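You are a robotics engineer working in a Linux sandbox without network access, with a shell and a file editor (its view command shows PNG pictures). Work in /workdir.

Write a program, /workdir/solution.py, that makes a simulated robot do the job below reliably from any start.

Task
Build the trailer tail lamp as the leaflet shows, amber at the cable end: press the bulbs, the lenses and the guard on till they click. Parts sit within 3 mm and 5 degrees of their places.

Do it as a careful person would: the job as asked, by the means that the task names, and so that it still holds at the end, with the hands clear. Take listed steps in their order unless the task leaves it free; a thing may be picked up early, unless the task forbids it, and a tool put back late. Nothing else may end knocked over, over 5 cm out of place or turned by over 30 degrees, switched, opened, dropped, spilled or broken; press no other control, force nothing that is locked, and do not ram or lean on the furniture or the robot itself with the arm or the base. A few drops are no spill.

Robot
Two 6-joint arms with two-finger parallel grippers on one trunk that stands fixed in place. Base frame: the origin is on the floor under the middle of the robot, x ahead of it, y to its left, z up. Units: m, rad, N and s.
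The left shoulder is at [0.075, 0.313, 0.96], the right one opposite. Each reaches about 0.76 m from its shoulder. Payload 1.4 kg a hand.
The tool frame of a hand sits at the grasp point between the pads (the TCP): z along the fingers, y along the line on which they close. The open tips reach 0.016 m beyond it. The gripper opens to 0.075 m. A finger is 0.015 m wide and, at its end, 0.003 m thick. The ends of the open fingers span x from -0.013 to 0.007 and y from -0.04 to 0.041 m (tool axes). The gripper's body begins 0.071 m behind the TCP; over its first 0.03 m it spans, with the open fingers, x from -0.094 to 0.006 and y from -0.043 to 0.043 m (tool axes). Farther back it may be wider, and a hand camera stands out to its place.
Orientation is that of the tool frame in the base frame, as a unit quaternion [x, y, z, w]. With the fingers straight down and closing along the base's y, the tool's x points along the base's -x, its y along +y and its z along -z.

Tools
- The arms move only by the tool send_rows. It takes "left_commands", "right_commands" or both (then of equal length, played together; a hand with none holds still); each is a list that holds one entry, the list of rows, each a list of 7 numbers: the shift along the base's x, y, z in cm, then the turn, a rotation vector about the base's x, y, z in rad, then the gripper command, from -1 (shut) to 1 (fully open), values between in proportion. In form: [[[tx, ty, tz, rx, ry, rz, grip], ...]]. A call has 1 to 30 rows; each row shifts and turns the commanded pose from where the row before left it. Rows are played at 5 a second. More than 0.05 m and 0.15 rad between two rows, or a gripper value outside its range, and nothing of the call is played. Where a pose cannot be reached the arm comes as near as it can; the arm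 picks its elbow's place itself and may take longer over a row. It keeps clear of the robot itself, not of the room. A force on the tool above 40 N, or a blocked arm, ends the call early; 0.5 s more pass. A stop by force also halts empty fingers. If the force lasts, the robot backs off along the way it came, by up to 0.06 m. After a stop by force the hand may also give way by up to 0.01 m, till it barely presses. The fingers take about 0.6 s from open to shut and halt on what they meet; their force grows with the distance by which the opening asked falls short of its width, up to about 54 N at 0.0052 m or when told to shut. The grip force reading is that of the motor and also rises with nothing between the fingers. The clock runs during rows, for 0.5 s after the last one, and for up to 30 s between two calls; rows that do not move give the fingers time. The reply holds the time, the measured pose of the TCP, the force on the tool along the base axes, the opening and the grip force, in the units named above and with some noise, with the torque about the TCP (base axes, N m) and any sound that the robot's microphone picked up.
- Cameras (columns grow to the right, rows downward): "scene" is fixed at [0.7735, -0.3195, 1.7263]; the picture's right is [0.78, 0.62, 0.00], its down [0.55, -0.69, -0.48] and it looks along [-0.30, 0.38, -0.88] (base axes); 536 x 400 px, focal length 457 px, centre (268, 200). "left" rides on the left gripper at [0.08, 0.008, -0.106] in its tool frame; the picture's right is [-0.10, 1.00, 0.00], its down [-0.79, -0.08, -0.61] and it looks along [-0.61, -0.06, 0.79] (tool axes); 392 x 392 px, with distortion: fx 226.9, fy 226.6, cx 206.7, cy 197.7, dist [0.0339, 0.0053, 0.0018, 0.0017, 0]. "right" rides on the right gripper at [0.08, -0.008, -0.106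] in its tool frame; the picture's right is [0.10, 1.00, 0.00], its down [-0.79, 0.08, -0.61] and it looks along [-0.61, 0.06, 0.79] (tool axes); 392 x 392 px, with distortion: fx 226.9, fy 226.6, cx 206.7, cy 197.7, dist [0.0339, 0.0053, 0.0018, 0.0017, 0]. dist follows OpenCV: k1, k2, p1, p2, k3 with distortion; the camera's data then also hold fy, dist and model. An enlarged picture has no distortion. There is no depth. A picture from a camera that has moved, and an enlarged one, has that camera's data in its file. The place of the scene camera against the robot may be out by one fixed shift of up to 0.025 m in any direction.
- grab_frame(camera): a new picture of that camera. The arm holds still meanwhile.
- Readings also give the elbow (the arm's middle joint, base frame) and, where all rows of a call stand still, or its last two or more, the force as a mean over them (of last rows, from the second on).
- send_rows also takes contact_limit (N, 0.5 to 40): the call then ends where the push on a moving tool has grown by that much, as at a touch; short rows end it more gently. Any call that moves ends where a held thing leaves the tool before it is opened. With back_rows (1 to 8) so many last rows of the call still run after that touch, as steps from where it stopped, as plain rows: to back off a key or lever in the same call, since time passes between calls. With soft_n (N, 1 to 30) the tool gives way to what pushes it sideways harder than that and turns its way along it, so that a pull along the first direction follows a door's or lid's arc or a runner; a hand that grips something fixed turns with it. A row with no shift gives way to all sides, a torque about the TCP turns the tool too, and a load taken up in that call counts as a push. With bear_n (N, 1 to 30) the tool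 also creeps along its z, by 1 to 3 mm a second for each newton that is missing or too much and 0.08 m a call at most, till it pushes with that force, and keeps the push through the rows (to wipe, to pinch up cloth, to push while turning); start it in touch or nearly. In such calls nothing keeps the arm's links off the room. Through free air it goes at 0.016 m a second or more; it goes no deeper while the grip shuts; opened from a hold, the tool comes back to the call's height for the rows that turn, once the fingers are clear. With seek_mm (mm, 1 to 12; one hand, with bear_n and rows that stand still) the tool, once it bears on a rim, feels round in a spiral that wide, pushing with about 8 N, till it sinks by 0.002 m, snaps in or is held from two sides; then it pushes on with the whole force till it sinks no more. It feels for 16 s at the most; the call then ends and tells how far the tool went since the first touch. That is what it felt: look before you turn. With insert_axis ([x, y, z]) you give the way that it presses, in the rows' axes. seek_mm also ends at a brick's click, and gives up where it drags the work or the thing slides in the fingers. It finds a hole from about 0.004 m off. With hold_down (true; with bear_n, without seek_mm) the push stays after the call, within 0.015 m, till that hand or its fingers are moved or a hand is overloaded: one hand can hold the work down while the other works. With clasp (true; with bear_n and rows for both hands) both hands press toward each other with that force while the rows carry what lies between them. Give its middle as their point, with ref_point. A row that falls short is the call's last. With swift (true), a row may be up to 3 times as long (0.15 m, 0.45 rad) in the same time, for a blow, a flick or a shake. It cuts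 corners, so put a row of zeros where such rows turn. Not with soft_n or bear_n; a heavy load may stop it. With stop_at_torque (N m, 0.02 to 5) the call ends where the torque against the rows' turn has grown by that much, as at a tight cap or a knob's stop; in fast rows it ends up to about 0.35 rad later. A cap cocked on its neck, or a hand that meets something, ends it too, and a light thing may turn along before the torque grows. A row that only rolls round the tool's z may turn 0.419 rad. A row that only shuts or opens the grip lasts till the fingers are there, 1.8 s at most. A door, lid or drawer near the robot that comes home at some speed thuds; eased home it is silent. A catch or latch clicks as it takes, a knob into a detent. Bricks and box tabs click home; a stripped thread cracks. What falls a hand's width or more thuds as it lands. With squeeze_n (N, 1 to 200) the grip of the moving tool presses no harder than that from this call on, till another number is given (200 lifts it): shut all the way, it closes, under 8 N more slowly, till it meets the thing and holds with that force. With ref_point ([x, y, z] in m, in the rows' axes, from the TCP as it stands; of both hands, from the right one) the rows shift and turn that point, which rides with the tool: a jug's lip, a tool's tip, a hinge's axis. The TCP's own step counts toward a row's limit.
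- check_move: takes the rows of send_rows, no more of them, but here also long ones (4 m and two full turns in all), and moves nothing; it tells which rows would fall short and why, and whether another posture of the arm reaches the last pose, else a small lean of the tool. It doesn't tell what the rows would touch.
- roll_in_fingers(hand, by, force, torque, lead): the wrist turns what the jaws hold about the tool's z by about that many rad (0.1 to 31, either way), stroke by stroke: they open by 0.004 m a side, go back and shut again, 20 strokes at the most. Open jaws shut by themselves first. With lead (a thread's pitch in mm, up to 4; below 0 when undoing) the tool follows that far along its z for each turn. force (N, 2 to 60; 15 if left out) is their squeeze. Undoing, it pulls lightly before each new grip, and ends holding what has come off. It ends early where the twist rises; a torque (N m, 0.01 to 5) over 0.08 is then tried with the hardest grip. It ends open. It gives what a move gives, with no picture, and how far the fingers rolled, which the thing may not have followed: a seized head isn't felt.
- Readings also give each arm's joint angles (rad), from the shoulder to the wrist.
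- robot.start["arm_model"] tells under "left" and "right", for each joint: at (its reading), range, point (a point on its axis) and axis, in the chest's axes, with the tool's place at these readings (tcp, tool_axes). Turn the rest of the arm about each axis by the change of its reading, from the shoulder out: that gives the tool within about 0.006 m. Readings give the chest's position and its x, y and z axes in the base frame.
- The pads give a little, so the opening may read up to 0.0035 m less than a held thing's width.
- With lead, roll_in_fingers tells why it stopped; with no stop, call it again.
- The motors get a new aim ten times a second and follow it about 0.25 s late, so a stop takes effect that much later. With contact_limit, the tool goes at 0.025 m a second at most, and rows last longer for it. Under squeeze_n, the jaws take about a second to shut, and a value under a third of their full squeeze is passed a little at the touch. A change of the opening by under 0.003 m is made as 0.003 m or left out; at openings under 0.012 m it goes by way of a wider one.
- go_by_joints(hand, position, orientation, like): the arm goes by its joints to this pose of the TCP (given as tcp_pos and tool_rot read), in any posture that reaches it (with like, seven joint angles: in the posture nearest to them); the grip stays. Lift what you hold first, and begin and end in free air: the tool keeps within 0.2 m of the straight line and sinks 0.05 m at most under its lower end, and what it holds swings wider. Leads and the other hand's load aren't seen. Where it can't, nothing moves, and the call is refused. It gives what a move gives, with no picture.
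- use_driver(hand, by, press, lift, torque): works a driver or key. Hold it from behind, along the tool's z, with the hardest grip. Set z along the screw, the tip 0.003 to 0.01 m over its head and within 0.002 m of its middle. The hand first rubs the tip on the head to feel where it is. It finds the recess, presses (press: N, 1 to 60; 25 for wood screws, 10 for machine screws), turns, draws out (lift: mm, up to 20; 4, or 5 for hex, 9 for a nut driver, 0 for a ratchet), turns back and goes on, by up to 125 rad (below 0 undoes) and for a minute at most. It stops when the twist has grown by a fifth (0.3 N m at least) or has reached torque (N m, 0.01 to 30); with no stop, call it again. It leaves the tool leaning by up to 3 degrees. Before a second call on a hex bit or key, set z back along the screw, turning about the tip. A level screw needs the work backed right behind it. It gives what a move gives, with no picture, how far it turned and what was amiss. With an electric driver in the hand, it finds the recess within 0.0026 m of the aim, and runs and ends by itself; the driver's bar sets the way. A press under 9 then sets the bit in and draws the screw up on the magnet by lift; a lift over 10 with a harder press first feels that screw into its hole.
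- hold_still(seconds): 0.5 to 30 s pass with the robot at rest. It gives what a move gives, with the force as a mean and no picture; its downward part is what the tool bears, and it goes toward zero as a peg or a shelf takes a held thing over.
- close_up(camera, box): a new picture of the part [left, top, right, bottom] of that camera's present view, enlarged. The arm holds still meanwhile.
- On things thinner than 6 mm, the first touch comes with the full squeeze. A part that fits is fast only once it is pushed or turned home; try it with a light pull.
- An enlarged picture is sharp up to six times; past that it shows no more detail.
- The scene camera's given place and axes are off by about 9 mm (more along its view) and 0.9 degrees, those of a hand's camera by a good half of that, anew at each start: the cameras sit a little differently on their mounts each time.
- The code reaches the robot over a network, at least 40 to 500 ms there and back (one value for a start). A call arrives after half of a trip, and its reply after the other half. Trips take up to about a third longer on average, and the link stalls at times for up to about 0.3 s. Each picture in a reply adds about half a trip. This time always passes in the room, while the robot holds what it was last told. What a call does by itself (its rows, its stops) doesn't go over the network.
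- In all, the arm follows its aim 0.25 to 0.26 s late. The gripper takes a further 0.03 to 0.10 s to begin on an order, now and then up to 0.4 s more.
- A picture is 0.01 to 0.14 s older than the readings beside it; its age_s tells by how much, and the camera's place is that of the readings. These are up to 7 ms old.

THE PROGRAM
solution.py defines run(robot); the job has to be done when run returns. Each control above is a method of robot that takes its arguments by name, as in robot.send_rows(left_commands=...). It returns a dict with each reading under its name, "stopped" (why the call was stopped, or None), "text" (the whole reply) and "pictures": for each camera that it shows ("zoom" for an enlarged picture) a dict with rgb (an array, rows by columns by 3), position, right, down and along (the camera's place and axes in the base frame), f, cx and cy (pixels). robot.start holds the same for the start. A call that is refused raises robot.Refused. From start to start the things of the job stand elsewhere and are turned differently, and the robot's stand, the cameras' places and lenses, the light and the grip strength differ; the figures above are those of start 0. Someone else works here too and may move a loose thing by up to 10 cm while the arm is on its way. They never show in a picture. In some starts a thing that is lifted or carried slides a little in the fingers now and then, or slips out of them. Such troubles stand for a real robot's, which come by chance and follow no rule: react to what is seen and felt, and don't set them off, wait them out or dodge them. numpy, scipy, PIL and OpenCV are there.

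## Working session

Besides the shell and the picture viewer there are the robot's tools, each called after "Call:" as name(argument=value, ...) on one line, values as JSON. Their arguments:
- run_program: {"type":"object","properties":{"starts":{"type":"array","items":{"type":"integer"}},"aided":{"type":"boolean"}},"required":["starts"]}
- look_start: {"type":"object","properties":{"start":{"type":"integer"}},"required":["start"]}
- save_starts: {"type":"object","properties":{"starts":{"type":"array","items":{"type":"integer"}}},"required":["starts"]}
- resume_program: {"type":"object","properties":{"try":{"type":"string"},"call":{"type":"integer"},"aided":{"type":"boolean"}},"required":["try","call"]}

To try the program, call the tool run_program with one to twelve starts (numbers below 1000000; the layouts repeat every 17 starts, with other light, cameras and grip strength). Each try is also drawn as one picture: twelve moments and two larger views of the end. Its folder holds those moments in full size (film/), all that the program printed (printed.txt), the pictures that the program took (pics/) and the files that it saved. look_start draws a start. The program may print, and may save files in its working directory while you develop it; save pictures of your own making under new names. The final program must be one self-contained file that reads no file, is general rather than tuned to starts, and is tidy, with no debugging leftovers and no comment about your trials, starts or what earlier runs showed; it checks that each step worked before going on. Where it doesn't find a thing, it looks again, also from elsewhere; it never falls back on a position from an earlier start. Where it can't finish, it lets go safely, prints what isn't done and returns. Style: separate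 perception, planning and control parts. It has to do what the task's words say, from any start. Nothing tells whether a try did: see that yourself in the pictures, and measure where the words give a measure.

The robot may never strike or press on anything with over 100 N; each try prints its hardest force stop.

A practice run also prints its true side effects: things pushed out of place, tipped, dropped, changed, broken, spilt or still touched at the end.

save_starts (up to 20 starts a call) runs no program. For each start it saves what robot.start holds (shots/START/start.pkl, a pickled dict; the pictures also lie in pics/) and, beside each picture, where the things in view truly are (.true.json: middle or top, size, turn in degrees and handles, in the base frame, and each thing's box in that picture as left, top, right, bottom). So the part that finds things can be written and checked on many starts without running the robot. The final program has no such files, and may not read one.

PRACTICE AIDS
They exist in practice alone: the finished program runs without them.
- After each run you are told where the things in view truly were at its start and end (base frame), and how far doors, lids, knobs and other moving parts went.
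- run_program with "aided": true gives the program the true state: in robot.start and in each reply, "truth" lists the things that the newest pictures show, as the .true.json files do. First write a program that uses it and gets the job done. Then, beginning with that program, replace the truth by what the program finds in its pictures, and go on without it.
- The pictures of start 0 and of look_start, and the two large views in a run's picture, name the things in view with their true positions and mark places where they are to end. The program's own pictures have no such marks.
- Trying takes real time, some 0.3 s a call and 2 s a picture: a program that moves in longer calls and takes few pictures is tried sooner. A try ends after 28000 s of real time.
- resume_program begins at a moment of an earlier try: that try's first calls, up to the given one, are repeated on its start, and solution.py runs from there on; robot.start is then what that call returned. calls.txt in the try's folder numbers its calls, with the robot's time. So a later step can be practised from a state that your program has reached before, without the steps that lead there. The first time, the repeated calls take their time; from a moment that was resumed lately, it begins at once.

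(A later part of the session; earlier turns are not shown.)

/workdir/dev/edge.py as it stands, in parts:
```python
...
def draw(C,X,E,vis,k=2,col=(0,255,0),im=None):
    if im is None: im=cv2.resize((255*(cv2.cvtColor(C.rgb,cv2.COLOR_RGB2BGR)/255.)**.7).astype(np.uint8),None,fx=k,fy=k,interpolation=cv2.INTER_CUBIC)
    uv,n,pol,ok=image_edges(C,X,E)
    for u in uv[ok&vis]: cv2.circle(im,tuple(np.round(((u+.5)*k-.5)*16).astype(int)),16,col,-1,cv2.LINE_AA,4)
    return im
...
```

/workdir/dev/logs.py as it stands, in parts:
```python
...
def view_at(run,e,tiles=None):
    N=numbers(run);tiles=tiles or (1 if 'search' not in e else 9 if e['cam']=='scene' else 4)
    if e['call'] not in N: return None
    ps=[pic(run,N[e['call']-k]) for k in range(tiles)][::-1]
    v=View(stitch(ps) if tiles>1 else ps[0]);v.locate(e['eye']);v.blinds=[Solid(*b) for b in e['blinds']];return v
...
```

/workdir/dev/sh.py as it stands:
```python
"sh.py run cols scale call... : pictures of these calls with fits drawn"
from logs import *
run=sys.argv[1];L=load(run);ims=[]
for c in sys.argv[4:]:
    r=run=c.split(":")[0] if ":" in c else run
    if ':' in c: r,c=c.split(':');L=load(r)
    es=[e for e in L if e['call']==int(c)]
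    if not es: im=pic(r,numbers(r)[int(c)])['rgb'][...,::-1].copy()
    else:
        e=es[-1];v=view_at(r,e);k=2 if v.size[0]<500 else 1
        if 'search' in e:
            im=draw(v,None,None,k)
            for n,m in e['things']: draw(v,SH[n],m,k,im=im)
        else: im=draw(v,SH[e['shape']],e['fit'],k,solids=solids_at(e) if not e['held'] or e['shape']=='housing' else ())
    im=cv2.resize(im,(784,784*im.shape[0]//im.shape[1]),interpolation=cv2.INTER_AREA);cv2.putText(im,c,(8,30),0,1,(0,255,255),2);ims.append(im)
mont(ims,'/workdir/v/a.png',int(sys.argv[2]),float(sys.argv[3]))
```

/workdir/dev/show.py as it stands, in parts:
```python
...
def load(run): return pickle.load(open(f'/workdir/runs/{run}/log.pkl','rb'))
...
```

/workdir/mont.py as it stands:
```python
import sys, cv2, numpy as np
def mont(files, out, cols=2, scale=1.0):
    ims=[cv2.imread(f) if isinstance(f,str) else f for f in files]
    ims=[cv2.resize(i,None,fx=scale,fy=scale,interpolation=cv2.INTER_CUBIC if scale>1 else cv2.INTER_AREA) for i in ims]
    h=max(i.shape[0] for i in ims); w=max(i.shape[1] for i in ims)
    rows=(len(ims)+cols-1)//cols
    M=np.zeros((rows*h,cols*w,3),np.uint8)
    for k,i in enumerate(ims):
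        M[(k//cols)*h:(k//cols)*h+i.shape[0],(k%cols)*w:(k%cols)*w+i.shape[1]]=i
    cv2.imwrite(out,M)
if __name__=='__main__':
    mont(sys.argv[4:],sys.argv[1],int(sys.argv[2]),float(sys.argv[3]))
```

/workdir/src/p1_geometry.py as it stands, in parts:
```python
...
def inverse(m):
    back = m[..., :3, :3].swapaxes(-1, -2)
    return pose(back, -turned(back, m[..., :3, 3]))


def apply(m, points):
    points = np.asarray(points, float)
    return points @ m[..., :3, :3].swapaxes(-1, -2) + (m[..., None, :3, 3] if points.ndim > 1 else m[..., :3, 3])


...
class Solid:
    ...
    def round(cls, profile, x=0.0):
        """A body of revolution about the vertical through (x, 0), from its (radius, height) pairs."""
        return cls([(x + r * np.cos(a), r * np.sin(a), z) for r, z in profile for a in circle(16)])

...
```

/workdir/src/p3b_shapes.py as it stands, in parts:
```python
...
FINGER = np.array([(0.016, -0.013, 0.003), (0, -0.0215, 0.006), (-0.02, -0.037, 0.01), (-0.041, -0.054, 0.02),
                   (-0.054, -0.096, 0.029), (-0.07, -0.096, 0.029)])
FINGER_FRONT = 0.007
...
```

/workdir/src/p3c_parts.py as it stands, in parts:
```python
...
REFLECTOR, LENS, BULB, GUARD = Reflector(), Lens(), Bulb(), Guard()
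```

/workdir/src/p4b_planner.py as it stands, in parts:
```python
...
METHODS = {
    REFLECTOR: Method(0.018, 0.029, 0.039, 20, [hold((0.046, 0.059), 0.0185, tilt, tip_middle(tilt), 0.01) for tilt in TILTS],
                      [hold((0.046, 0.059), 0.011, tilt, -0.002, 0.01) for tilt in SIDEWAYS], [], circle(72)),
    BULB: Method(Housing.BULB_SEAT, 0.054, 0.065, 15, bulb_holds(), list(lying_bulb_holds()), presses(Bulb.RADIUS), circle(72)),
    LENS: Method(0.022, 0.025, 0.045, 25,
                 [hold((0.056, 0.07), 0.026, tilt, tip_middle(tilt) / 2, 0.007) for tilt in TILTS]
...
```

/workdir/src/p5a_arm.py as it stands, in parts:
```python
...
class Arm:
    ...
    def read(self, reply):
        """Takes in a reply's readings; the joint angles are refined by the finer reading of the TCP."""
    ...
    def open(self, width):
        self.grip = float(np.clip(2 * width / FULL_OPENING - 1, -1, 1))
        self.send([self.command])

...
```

```bash
cd /workdir/dev && cat logs.py trace.py lib.py | head -220
```

```text
from lib import *
import json
def pic(run,n):
    f=glob.glob(f'/workdir/runs/{run}/pics/{n:03d}_*.json')[0]
    d=json.load(open(f));d['rgb']=cv2.imread(f[:-4]+'png')[...,::-1];return d
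_idx={}
def numbers(run):
    "call number -> picture number"
    if run not in _idx:
        p=sorted({int(os.path.basename(f).split('_')[0]) for f in glob.glob(f'/workdir/runs/{run}/pics/*.json')}-{0})
        c=[int(l.split()[0]) for l in open(f'/workdir/runs/{run}/calls.txt') if l.split()[-1] in('close_up','grab_frame')]
        _idx[run]=dict(zip(c[len(c)-len(p):],p))
    return _idx[run]
SH={s.name:s for s in (HOUSING,BLOCK,LEAFLET,REFLECTOR,LENS,BULB,GUARD)}
def view_at(run,e,tiles=None):
    N=numbers(run);tiles=tiles or (1 if 'search' not in e else 9 if e['cam']=='scene' else 4)
    if e['call'] not in N: return None
    ps=[pic(run,N[e['call']-k]) for k in range(tiles)][::-1]
    v=View(stitch(ps) if tiles>1 else ps[0]);v.locate(e['eye']);v.blinds=[Solid(*b) for b in e['blinds']];return v
def solids_at(e,but=None):
    return [s for n,m in e['things'] if not(n==e.get('shape') and gap(m,e['fit'])[0]<.02) for s in Thing(SH[n],m).solids]


# ---------------------------------------------------------------- development tracing
import pickle as _pickle, time as _time
np.set_printoptions(precision=3, suppress=True, linewidth=200)
_LOG = []; _S = {}; _T0 = _time.time()
class _Budget(Exception): pass
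def _mm(v): return np.round(np.asarray(v, float) * 1000, 1)
def _say(*a):
    open('trace.txt', 'a').write('%4d ' % _S['robot'].n + ' '.join(map(str, a)) + '\n')
class _Spy:
    def __init__(s, r): s.r = r; s.start = r.start; s.Refused = r.Refused; s.n = 0; s.truth = r.start.get('truth'); s.last = r.start
    def __getattr__(s, name):
        f = getattr(s.r, name)
        def call(**kw):
            if s.n > 1800 or _time.time() - _T0 > 9000: raise _Budget()
            r = f(**kw); s.n += 1; s.last = r if 'time_s' in r else s.last
            if 'truth' in r: s.truth = r['truth']
            odd = [l[:260] for l in r['text'].splitlines() if not l.startswith(('left_', 'right_', 'chest', 'time_s', 'truth', 'stops so far', 'right joints allow', 'left joints allow')) and l.strip()]
            if odd and (name == 'send_rows' or 'heard' in r): _say('      TEXT', odd[:4])
            return r
        return call
def _wrap(cls, name, before=None, after=None):
    f = getattr(cls, name)
    def g(*a, **k):
        if before: before(*a, **k)
        r = f(*a, **k)
        if after: after(r, *a, **k)
        return r
    setattr(cls, name, g)
def _desc(mv):
    return mv and '%s cost %.1f tilt %d az %d at %s w %.0f' % (mv.side, mv.cost, np.degrees(np.arcsin(-mv.tcp[2, 0])), np.degrees(heading(-mv.tcp[:3, 0])), _mm(mv.part[:3, 3]).round(), mv.hold.width * 1000)
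def _things(b): return ' '.join('%s%s%.2f(%d,%d)' % (t.shape.name[:3], t.colour[:1], t.quality, *(t.pose[:2, 3] * 1000)) for t in b.loose)
_best_fit = best_fit
def best_fit(view, shape, starts, reach, spread, solids=(), finest=0.001, favour=0.0, jaws=None):
    fit = _best_fit(view, shape, starts, reach, spread, solids, finest, favour, jaws)
    if not view.arm and not _S.get('quiet'):
        _say('    scene guard %.2f' % fit.support, _mm(fit.pose[:3, 3] - starts[1][:3, 3]))
        _LOG.append(dict(call=_S['robot'].n, cam='scene', eye=view.pose, shape='guard', starts=starts, fit=fit.pose, support=fit.support, blinds=[], held=False, things=[(t.shape.name, t.pose) for t in _S['scout'].bench.things()], robot=[(s.points, s.planes) for s in _S['scout'].robot_solids()]))
    elif not _S.get('quiet'):
        m = starts[len(starts) // 2]
        _say('    fit', shape.name, 'sup %.2f q %.2f' % (fit.support, fit.quality), _mm(fit.pose[:3, 3] - m[:3, 3]), _mm(rot_log(fit.pose[:3, :3] @ m[:3, :3].T)).round(), 'creep %.1f' % (1000 * gap(view.given, forward(view.arm.side, _S['scout'].arms[view.arm.side].q) @ view.arm.given_mount)[0]))
        _LOG.append(dict(call=_S['robot'].n, cam=view.arm.side, eye=view.pose, q=view.q, shape=shape.name, starts=starts, reach=reach, spread=spread, finest=finest, favour=favour, fit=fit.pose, support=fit.support, quality=fit.quality,
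                         blinds=[(s.points, s.planes) for s in view.blinds], things=[(t.shape.name, t.pose) for t in _S['scout'].bench.things()], truth=_S['robot'].truth,
                         held=_S['scout'].arms[view.arm.side].load is not None, tcp=_S['scout'].arms[view.arm.side].tcp))
    return fit
def _quiet(f):
    def g(*a, **k):
        _S['quiet'] = 1; t = _time.process_time()
        try: return f(*a, **k)
        finally: _S['quiet'] = 0; _S['cpu'] = _time.process_time() - t
    return g
_find_housing = _quiet(find_housing); Bench.search = _quiet(Bench.search)
def find_housing(view, *a):
    fit = _find_housing(view, *a)
    _say('  find_housing', fit and ('%.2f' % fit.quality, _mm(fit.pose[:3, 3]), round(np.degrees(heading(fit.pose[:3, 0])), 1)), 'cpu %.0f' % _S['cpu'])
    return fit
def _searched(r, b, view, centre, radius, solids):
    _say('  search', _mm(centre).round(), _things(b), '| miss', [a.name + c for a, c in b.missing()], 'cpu %.0f' % _S['cpu'])
    _LOG.append(dict(call=_S['robot'].n, search=centre, cam=view.arm.side if view.arm else 'scene', eye=view.pose, blinds=[(s.points, s.planes) for s in view.blinds], things=[(t.shape.name, t.pose) for t in b.things()], truth=_S['robot'].truth))
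_wrap(Bench, 'search', after=_searched)
_wrap(Scout, 'calibrate', lambda s, a: _say('CALIBRATE', a.side), lambda r, s, a: _say('  model', a.model.agreeing(), len(a.model.sightings), _mm(a.model.x).round()))
_wrap(Scout, 'look_in_hand', after=lambda r, s, a: _say('    in hand', _mm(untwist(inverse(a.load.hold.tcp) @ a.load.tcp))))
_wrap(Fitter, 'fit', lambda s, shape, c, x: _say('=== FIT', shape.name, c, x, 't=%d' % _S['robot'].last['time_s']))
_wrap(Fitter, 'recover', lambda s, e: _say('!!! SETBACK', e))
_wrap(Bench, 'lose', lambda s, p, refuted=False: _say('!!! LOST', p.shape.name, _mm(p.pose[:3, 3])))
_wrap(Fitter, 'take_back', lambda s, m: _say('!!! TAKE BACK'))
_wrap(Fitter, 'inspect', after=lambda r, s, seat: _say('  inspect', r))
_wrap(Planner, 'fetch', after=lambda r, *a: _say(' FETCH', r and _desc(r[1])))
_wrap(Planner, 'drag', after=lambda r, *a: _say(' DRAG', r and (_desc(r[1]), _mm(r[2]))))
_wrap(Planner, 'clear_away', after=lambda r, *a: _say(' CLEAR', r and (r[0].shape.name, _desc(r[1]))))
_wrap(Planner, 'put', after=lambda r, *a: _say(' PUT', _desc(r)))
_wrap(Planner, 'lay_down', after=lambda r, *a: _say(' LAY', _desc(r)))
_wrap(Planner, 'set_aside', after=lambda r, *a: _say(' ASIDE', _desc(r)))
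_wrap(Planner, 'press', after=lambda r, *a: _say(' PRESS', _desc(r)))
_wrap(Arm, 'shut', after=lambda r, a, s: _say('    shut', _mm(a.width)))
def _missed(r, a, tcp, points): _S.setdefault('miss', []).append('%.1f/%.1f' % (r[0] * 1000, r[1] * 1000) + ('(%.0f,%.0f,%.0fN)' % tuple(a.force) if np.linalg.norm(a.force) > 6 else ''))
_wrap(Arm, 'miss', after=_missed)
_say0 = _say
def _say(*a):
    if _S.get('miss'): _say0('    miss', *_S.pop('miss'))
    _say0(*a)
_wrap(Arm, 'lower', lambda *a: _S.setdefault('miss', []).append('v'))
_wrap(Arm, 'settle', after=lambda *a: _S['miss'].append('|'))
_wrap(Scout, '__init__', after=lambda r, s, robot: _S.update(scout=s))
_read = Arm.read
def _rd(a, r):
    _read(a, r)
    if _S.get('pushing'): _S['pushing'][1].append('%s(%.0f,%.0f,%.0f)' % (','.join('%.1f' % v for v in _mm(apply(a.tcp, _S['pushing'][0][1]) - apply(*_S['pushing'][0]))), *a.force))
Arm.read = _rd
_wrap(Arm, 'push', lambda a, tcp, p: _S.update(pushing=((tcp, p), [])), lambda r, *a: _say('    push', *_S.pop('pushing')[1]))
import os as _os, io as _io, base64 as _b64, zlib as _zlib
_NAMED = {k: v for k, v in globals().items() if isinstance(v, Shape) or isinstance(v, type) and v.__module__ == Shape.__module__}
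class _P(_pickle.Pickler):
    def persistent_id(s, o): return 'robot' if o is _S['robot'] else next((k for k, v in _NAMED.items() if v is o), None)
class _U(_pickle.Unpickler):
    def persistent_load(s, k): return _S['robot'] if k == 'robot' else _NAMED[k]
def _checkpoint(fitter, *a):
    _os.makedirs('ck', exist_ok=True); f = _io.BytesIO(); r = _S['robot']
    start = dict(r.start, pictures={k: dict(p, rgb=0 * p['rgb']) for k, p in r.start['pictures'].items()})
    _P(f).dump((fitter, start, r.n)); open('ck/%d' % r.n, 'wb').write(_b64.b64encode(_zlib.compress(f.getvalue())))
for _n in ('fetch', 'deliver', 'press', 'inspect', 'take_back'): _wrap(Fitter, _n, _checkpoint)
_CK = None
def _resume(robot):
    fitter, robot.start, robot.n = _U(_io.BytesIO(_zlib.decompress(_b64.b64decode(_CK)))).load(); _S['scout'] = fitter.scout
    for k, v in vars(Fitter(fitter.scout)).items(): vars(fitter).setdefault(k, v)
    vars(fitter.scout).setdefault('overlooked', None)
    vars(fitter.scout).setdefault('scene_pose', _SCENE if '_SCENE' in globals() else None)
    to_do = [(shape, colour, x) for shape, parts in STEPS for colour, x in parts][len(fitter.bench.fitted) - (fitter.placed is not None):][:_PARTS]
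    while to_do and fitter.fit(*to_do[0]): to_do.pop(0)
    persist(fitter.finish); print('left', len(to_do))
_run = run
def run(robot):
    _S['robot'] = _Spy(robot)
    try: (_resume if _CK else _run)(_S['robot'])
    except _Budget: print('BUDGET')
    finally:
        _say('END t=%d cpu=%d' % (_S['robot'].last['time_s'], _time.process_time())); _pickle.dump(_LOG, open('log.pkl', 'wb'))
import glob,pickle,sys,os,time
for _f in sorted(glob.glob('/workdir/src/p*.py')): exec(compile(open(_f).read(),_f,'exec'))
np.set_printoptions(precision=4,suppress=True,linewidth=170)
def thing(truth,name): return [t for t in truth if name in t['name']]
def true_housing(truth):
    h=thing(truth,'housing')[0];return on_bench(*h['centre'][:2],np.radians(h['yaw']))@pose(at=[.02,0,0])
def draw(view,shape,m,k=2,col=(0,255,0),im=None,solids=()):
    if im is None: im=cv2.resize((255*(view.rgb[...,::-1]/255.)**.8).astype(np.uint8),None,fx=k,fy=k,interpolation=cv2.INTER_CUBIC)
    if shape is not None:
        for u in outline_in(view,shape,m,solids)[1]: cv2.circle(im,tuple(np.round(((u+.5)*k-.5)*16).astype(int)),14,col,-1,cv2.LINE_AA,4)
    return im
sys.path.insert(0,'/workdir')
from mont import mont
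def load(run): return pickle.load(open(f'/workdir/runs/{run}/log.pkl','rb'))
def view_of(e):
    if e['cam']=='scene': return View(e['pic'])
    M=ArmModel(e['cam'],e['mount']);M.adopt(e['x'])
    return View(e['pic'],M,e['q'],[s.placed(inverse(M.mount)) for s in hand_solids(e['width'],.002)])
def nearest(truth,name,p): return min(thing(truth,name),key=lambda t:np.linalg.norm(np.array(t['centre'])-p))
def lying_bulb(c,az,tilt=np.radians(79)):
    "globe centre pose for a bulb with middle c whose cap points to az"
    R=rot_z(az)@rot_y(-tilt);return pose(R,np.array(c)+R[:,2]*.008)
def top_view(v,m,xs,ys,z,k=2000,gam=.7):
    X,Y=np.meshgrid(np.arange(*xs,1/k),np.arange(*ys,1/k));px=v.project(apply(m,np.stack([X,Y,z+0*X],-1))).astype(np.float32)
    im=cv2.remap(v.rgb[...,::-1].copy(),px[...,0],px[...,1],cv2.INTER_CUBIC);im=(255*(im/255.)**gam).astype(np.uint8)
    for x in np.arange(np.ceil(xs[0]*50),xs[1]*50)/50:
        for y in np.arange(np.ceil(ys[0]*50),ys[1]*50)/50: cv2.circle(im,(int((x-xs[0])*k),int((y-ys[0])*k)),1,(0,255,0) if abs(x)>1e-6 and abs(y)>1e-6 else (0,0,255),-1)
    return im
def survey_data(s):
    f=glob.glob(f'/workdir/runs/01[56]_start{s}/log.pkl')[0];d=pickle.load(open(f,'rb'))
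    from layouts import layout
    d['layout']=layout(s%17);return d
```

```bash
cd /workdir/dev && export OMP_NUM_THREADS=1 && python3 - <<'E'
import re
s=open('logs.py').read()
s=s.replace("tiles=tiles or (1 if 'search' not in e else","tiles=tiles or ((4 if e.get('shape')=='guard' and e['cam']!='scene' and run>'042' and all(e['call']-k in N for k in range(4)) else 1) if 'search' not in e else")
open('logs.py','w').write(s)
E
python3 sh.py 044_start81 3 0.62 634 642 644 653 660 665 674; sed -n '636,641p' ../runs/044_start81/calls.txt
```

```text
636 1452.8 s send_rows
637 1454.9 s send_rows
638 1459.1 s send_rows
639 1459.3 s close_up
640 1459.7 s close_up
641 1460.1 s close_up
```

View /workdir/v/a.png

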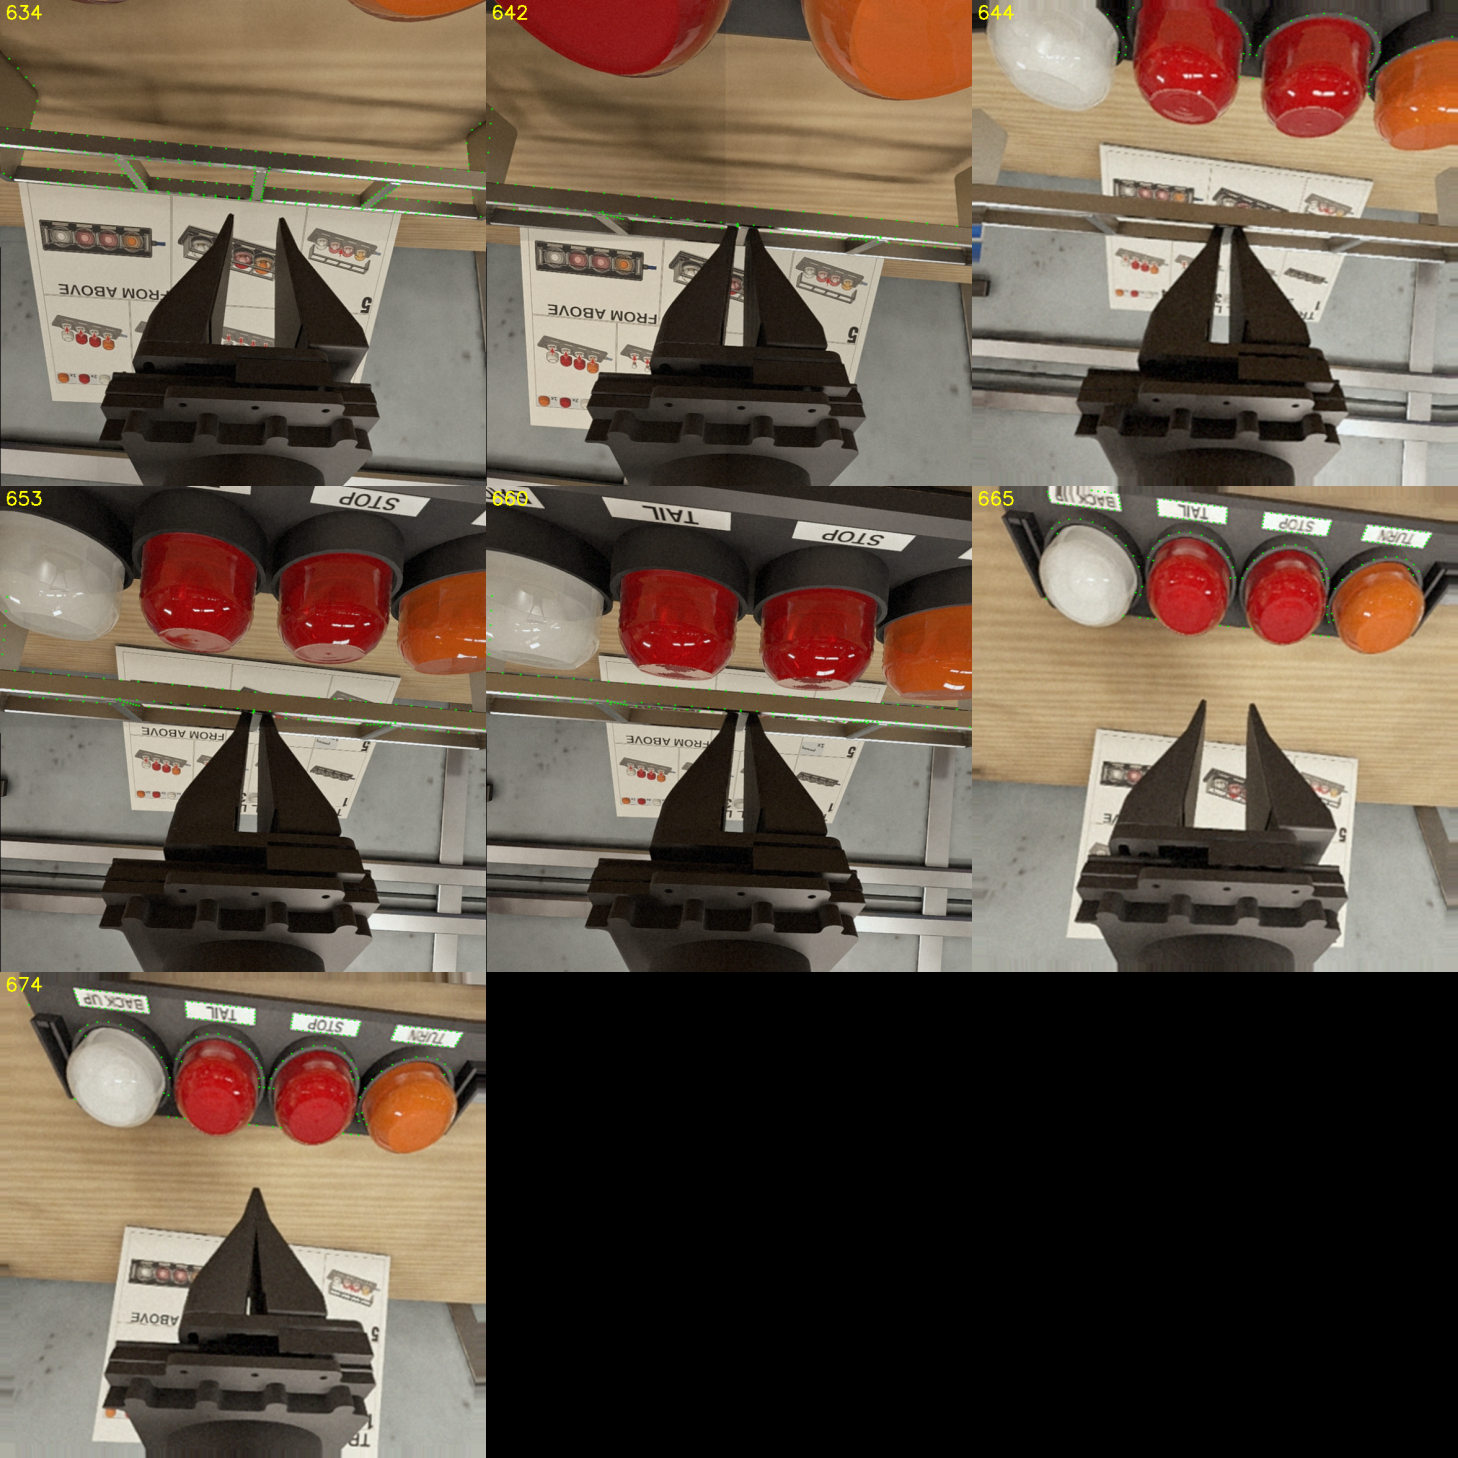

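```bash
cd /workdir/dev && export OMP_NUM_THREADS=1 && cat ../src/p2_kinematics.py | sed -n 1,125p && python3 - <<'E'
from logs import *
L=load('044_start81')
for e in L:
    if e.get('shape')=='guard' and e['cam']!='scene' and e['held']:
        t=inverse(e['fit'])@e['tcp']
        print(e['call'],round(e['support'],2),(1000*apply(t,[(FINGER[0,1],0,.016),(FINGER_FRONT,0,.016),(FINGER_FRONT,0,0),(FINGER_FRONT,0,-.016)]))[:,1:].round(1).tolist())
for h in METHODS[GUARD].holds:
    t=h.tcp;print((1000*apply(t,[(FINGER[0,1],0,.016),(FINGER_FRONT,0,.016),(FINGER_FRONT,0,0),(FINGER_FRONT,0,-.016)]))[:,1:].round(1).tolist())
E
```

```text
# ======================================================================================================
# Kinematics: the arm as it is read, and the arm as the pictures show it to be
# ======================================================================================================

SIDES = ("left", "right")
ARM_FOOT = {"left": np.array([0.06, 0.3, 0.96]), "right": np.array([0.06, -0.3, 0.96])}
SHOULDER, UPPER_ARM, FOREARM, WRIST, ELBOW_BEND = 0.02, 0.264, 0.25224, 0.074, 0.2402
TOOL = np.array([0.044, 0.0, 0.1663])
# Joints: azimuth, shoulder, elbow, wrist pitch, wrist yaw, roll.
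JOINT_LOW = np.array([-2.0, -1.536, ELBOW_BEND + 0.1, -1.536, -1.536, -2.059])
JOINT_HIGH = np.array([2.0, 2.059, 3.054, 1.536, 1.536, 2.059])
FULL_OPENING, NO_LOAD = 0.075, np.zeros((0, 3))
PARKED = {side: np.array([1.8 * np.sign(foot[1]), -0.1, 1.7, 1.3, 0, 0]) for side, foot in ARM_FOOT.items()}


def hand_rot(azimuth, tilt):
    """The fingers lean by tilt towards azimuth and close across it; the camera looks that way too."""
    return rot_z(azimuth) @ rot_y(np.pi - tilt)


def link_pitches(q):
    return np.cumsum(q[..., 1:4], -1) - (0, ELBOW_BEND, 0)


def skeleton(side, q):
    """A point on each joint's axis, the axes, and the pose of the TCP."""
    plane, pitch = rot_z(q[..., 0]), link_pitches(q)
    steps = np.zeros((*q.shape, 3))
    steps[..., 1, 0] = SHOULDER
    steps[..., 2:5, ::2] = np.stack([np.sin(pitch), np.cos(pitch)], -1) * [[UPPER_ARM], [FOREARM], [WRIST]]
    points = ARM_FOOT[side] + np.cumsum(steps, -2) @ plane.swapaxes(-1, -2)
    wrist = plane @ rot_y(pitch[..., 2])
    hand = wrist @ rot_x(q[..., 4]) @ rot_z(q[..., 5])
    axes = np.stack([plane[..., 2], *[plane[..., 1]] * 3, wrist[..., 0], hand[..., 2]], -2)
    return points, axes, pose(hand, points[..., 5, :] + hand @ TOOL)


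def forward(side, q):
    return skeleton(side, q)[2]


def backward(side, m):
    """The joint angles for a pose of the TCP; not numbers if it is too far."""
    w = apply(m, -TOOL) - ARM_FOOT[side]
    azimuth = heading(w)
    r = rot_z(-azimuth) @ m[..., :3, :3]
    pitch = np.arctan2(r[..., 0, 2], r[..., 2, 2]) % (2 * np.pi)
    x, z = np.hypot(w[..., 0], w[..., 1]) - SHOULDER - WRIST * np.sin(pitch), w[..., 2] - WRIST * np.cos(pitch)
    cosine = (x * x + z * z - UPPER_ARM ** 2 - FOREARM ** 2) / (2 * UPPER_ARM * FOREARM)
    bend = np.arccos(np.where(np.abs(cosine) <= 1, cosine, np.nan))
    shoulder = np.arctan2(x, z) - np.arctan2(FOREARM * np.sin(bend), UPPER_ARM + FOREARM * np.cos(bend))
    elbow = bend + ELBOW_BEND
    return np.stack([azimuth, shoulder, elbow, pitch - shoulder - elbow,
                     -np.arcsin(np.clip(r[..., 1, 2], -1, 1)), np.arctan2(r[..., 1, 0], r[..., 1, 1])], -1)


def joint_room(q):
    """How far the joints are from their nearest end."""
    return np.nan_to_num(np.minimum(q - JOINT_LOW, JOINT_HIGH - q).min(-1), nan=-1.0)


class ArmModel:
    """Maps joint readings to true poses; it learns from pictures of the housing."""

    # Expected sizes of: joint zeros (6), sag (3), the foot's pose (6), the camera's mount (6).
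    SPREAD = np.r_[0.004, 0.015, 0.015, 0.05, 0.015, 0.06, [0.008] * 3,
                   [0.03] * 3, 0.012, 0.015, 0.03, [0.004] * 3, [0.006] * 3]
    # The shares of the upper arm, the forearm and the hand in the weight about each joint.
    LEVERS = np.array([[0, 0.5, 0, 0, 0, 0], [0, 0.4, 0.75, 0, 0, 0], [0, 0.1, 0.25, 1, 0, 0]])

    def __init__(self, side, mount):
        self.side, self.given_mount = side, mount
        self.forget()

    def forget(self):
        self.sightings, self.ready = [], False
        self.adopt(np.zeros(len(self.SPREAD)))

    def adopt(self, x):
        self.x = x
        self.foot = pose(at=ARM_FOOT[self.side]) @ twist(x[9:15]) @ pose(at=-ARM_FOOT[self.side])
        self.mount = self.given_mount @ twist(x[15:21])

    def share_trunk(self, other):
        """Takes the trunk's place from the other arm's model."""
        moved = untwist(pose(at=-ARM_FOOT[self.side]) @ other.foot @ pose(at=ARM_FOOT[self.side]))
        self.adopt(np.r_[self.x[:9], moved, self.x[15:]])

    def offsets(self, q):
        return self.x[:6] + np.sin(link_pitches(q)) @ self.LEVERS * np.r_[0, self.x[6:9], 0, 0]

    def tcp(self, q):
        return self.foot @ forward(self.side, q + self.offsets(q))

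    def camera(self, q):
        return self.tcp(q) @ self.mount

    def joints(self, m):
        """The readings at which the TCP truly has this pose."""
        q = backward(self.side, inverse(self.foot) @ m)
        return q - self.offsets(q - self.x[:6])

    def learn(self, q, housing, seen, covariance):
        """Takes in that at readings q the housing had the pose seen in the camera's frame."""
        tcp = apply(inverse(self.camera(q) @ seen), self.tcp(q)[:3, 3])
        lever = np.eye(6)
        lever[:3, 3:] = np.cross(np.eye(3), tcp)
        unmodelled = lever @ np.diag([0.0005] * 3 + [0.002] * 3) ** 2 @ lever.T
        self.sightings.append((q, housing, seen, np.linalg.cholesky(np.linalg.inv(covariance + unmodelled)).T))
        self.adopt(least_squares(self.misfit, self.x, x_scale=self.SPREAD, max_nfev=8).x)

    def agreeing(self):
        """How many of the sightings the model explains."""
        return sum(gap(self.camera(q) @ seen, housing)[0] < 0.003 for q, housing, seen, _ in self.sightings)

    def misfit(self, x):
        self.adopt(x)
        q, housing, seen, weight = map(np.array, zip(*self.sightings))
        errors = turned(weight, untwist(inverse(self.camera(q) @ seen) @ housing))
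        errors /= (1 + (errors ** 2).sum(1, keepdims=True) / 40) ** 0.25
        return np.r_[errors.ravel(), x / self.SPREAD]

642 0.46 [[14.0, 62.6], [-1.2, 49.7], [-11.6, 61.9], [-21.9, 74.2]]
642 0.84 [[18.5, 69.2], [6.3, 53.4], [-6.4, 63.2], [-19.0, 73.0]]
648 0.77 [[17.8, 69.2], [5.6, 53.4], [-7.1, 63.2], [-19.7, 73.0]]
648 0.78 [[17.4, 69.2], [5.1, 53.4], [-7.5, 63.3], [-20.1, 73.1]]
653 0.79 [[17.9, 69.2], [5.7, 53.4], [-6.9, 63.2], [-19.6, 73.0]]
653 0.79 [[17.6, 69.3], [5.3, 53.5], [-7.3, 63.3], [-20.0, 73.1]]
660 0.65 [[16.7, 70.0], [4.7, 54.0], [-8.1, 63.6], [-20.9, 73.2]]
660 0.66 [[16.6, 70.5], [4.9, 54.3], [-8.1, 63.7], [-21.0, 73.2]]
[[5.3, 50.5], [-14.3, 53.9], [-11.6, 69.7], [-8.8, 85.5]]
[[7.0, 50.5], [-13.0, 50.5], [-13.0, 66.5], [-13.0, 82.5]]
[[9.7, 53.6], [-10.0, 50.2], [-12.7, 65.9], [-15.5, 81.7]]
[[11.3, 56.9], [-7.5, 50.0], [-12.9, 65.1], [-18.4, 80.1]]
[[12.4, 59.5], [-4.9, 49.5], [-12.9, 63.4], [-20.9, 77.2]]
[[13.1, 61.0], [-3.3, 49.5], [-12.5, 62.7], [-21.7, 75.8]]
[[13.6, 62.6], [-1.7, 49.7], [-12.0, 62.0], [-22.3, 74.2]]
[[14.4, 64.0], [0.2, 49.9], [-11.1, 61.2], [-22.4, 72.5]]
[[15.1, 65.6], [2.2, 50.3], [-10.0, 60.6], [-22.3, 70.9]]
[[15.6, 66.6], [3.8, 50.4], [-9.1, 59.8], [-22.0, 69.2]]
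[[16.2, 67.5], [5.6, 50.5], [-7.9, 59.0], [-21.5, 67.5]]
[[9.0, 57.0], [-11.0, 57.0], [-11.0, 73.0], [-11.0, 89.0]]
```

```bash
cd /workdir/dev && export OMP_NUM_THREADS=1 && python3 - <<'E'
from logs import *
run='044_start81';L=load(run);ims=[]
for c in (642,653,660):
    e=[e for e in L if e['call']==c][-1];v=view_at(run,e)
    im=draw(v,GUARD,e['fit'],2);ims.append(im[250:900]);print(v.size)
mont(ims,'/workdir/v/a.png',1,1.0)
E
```

```text
[773 773]
[773 773]
[773 773]
```

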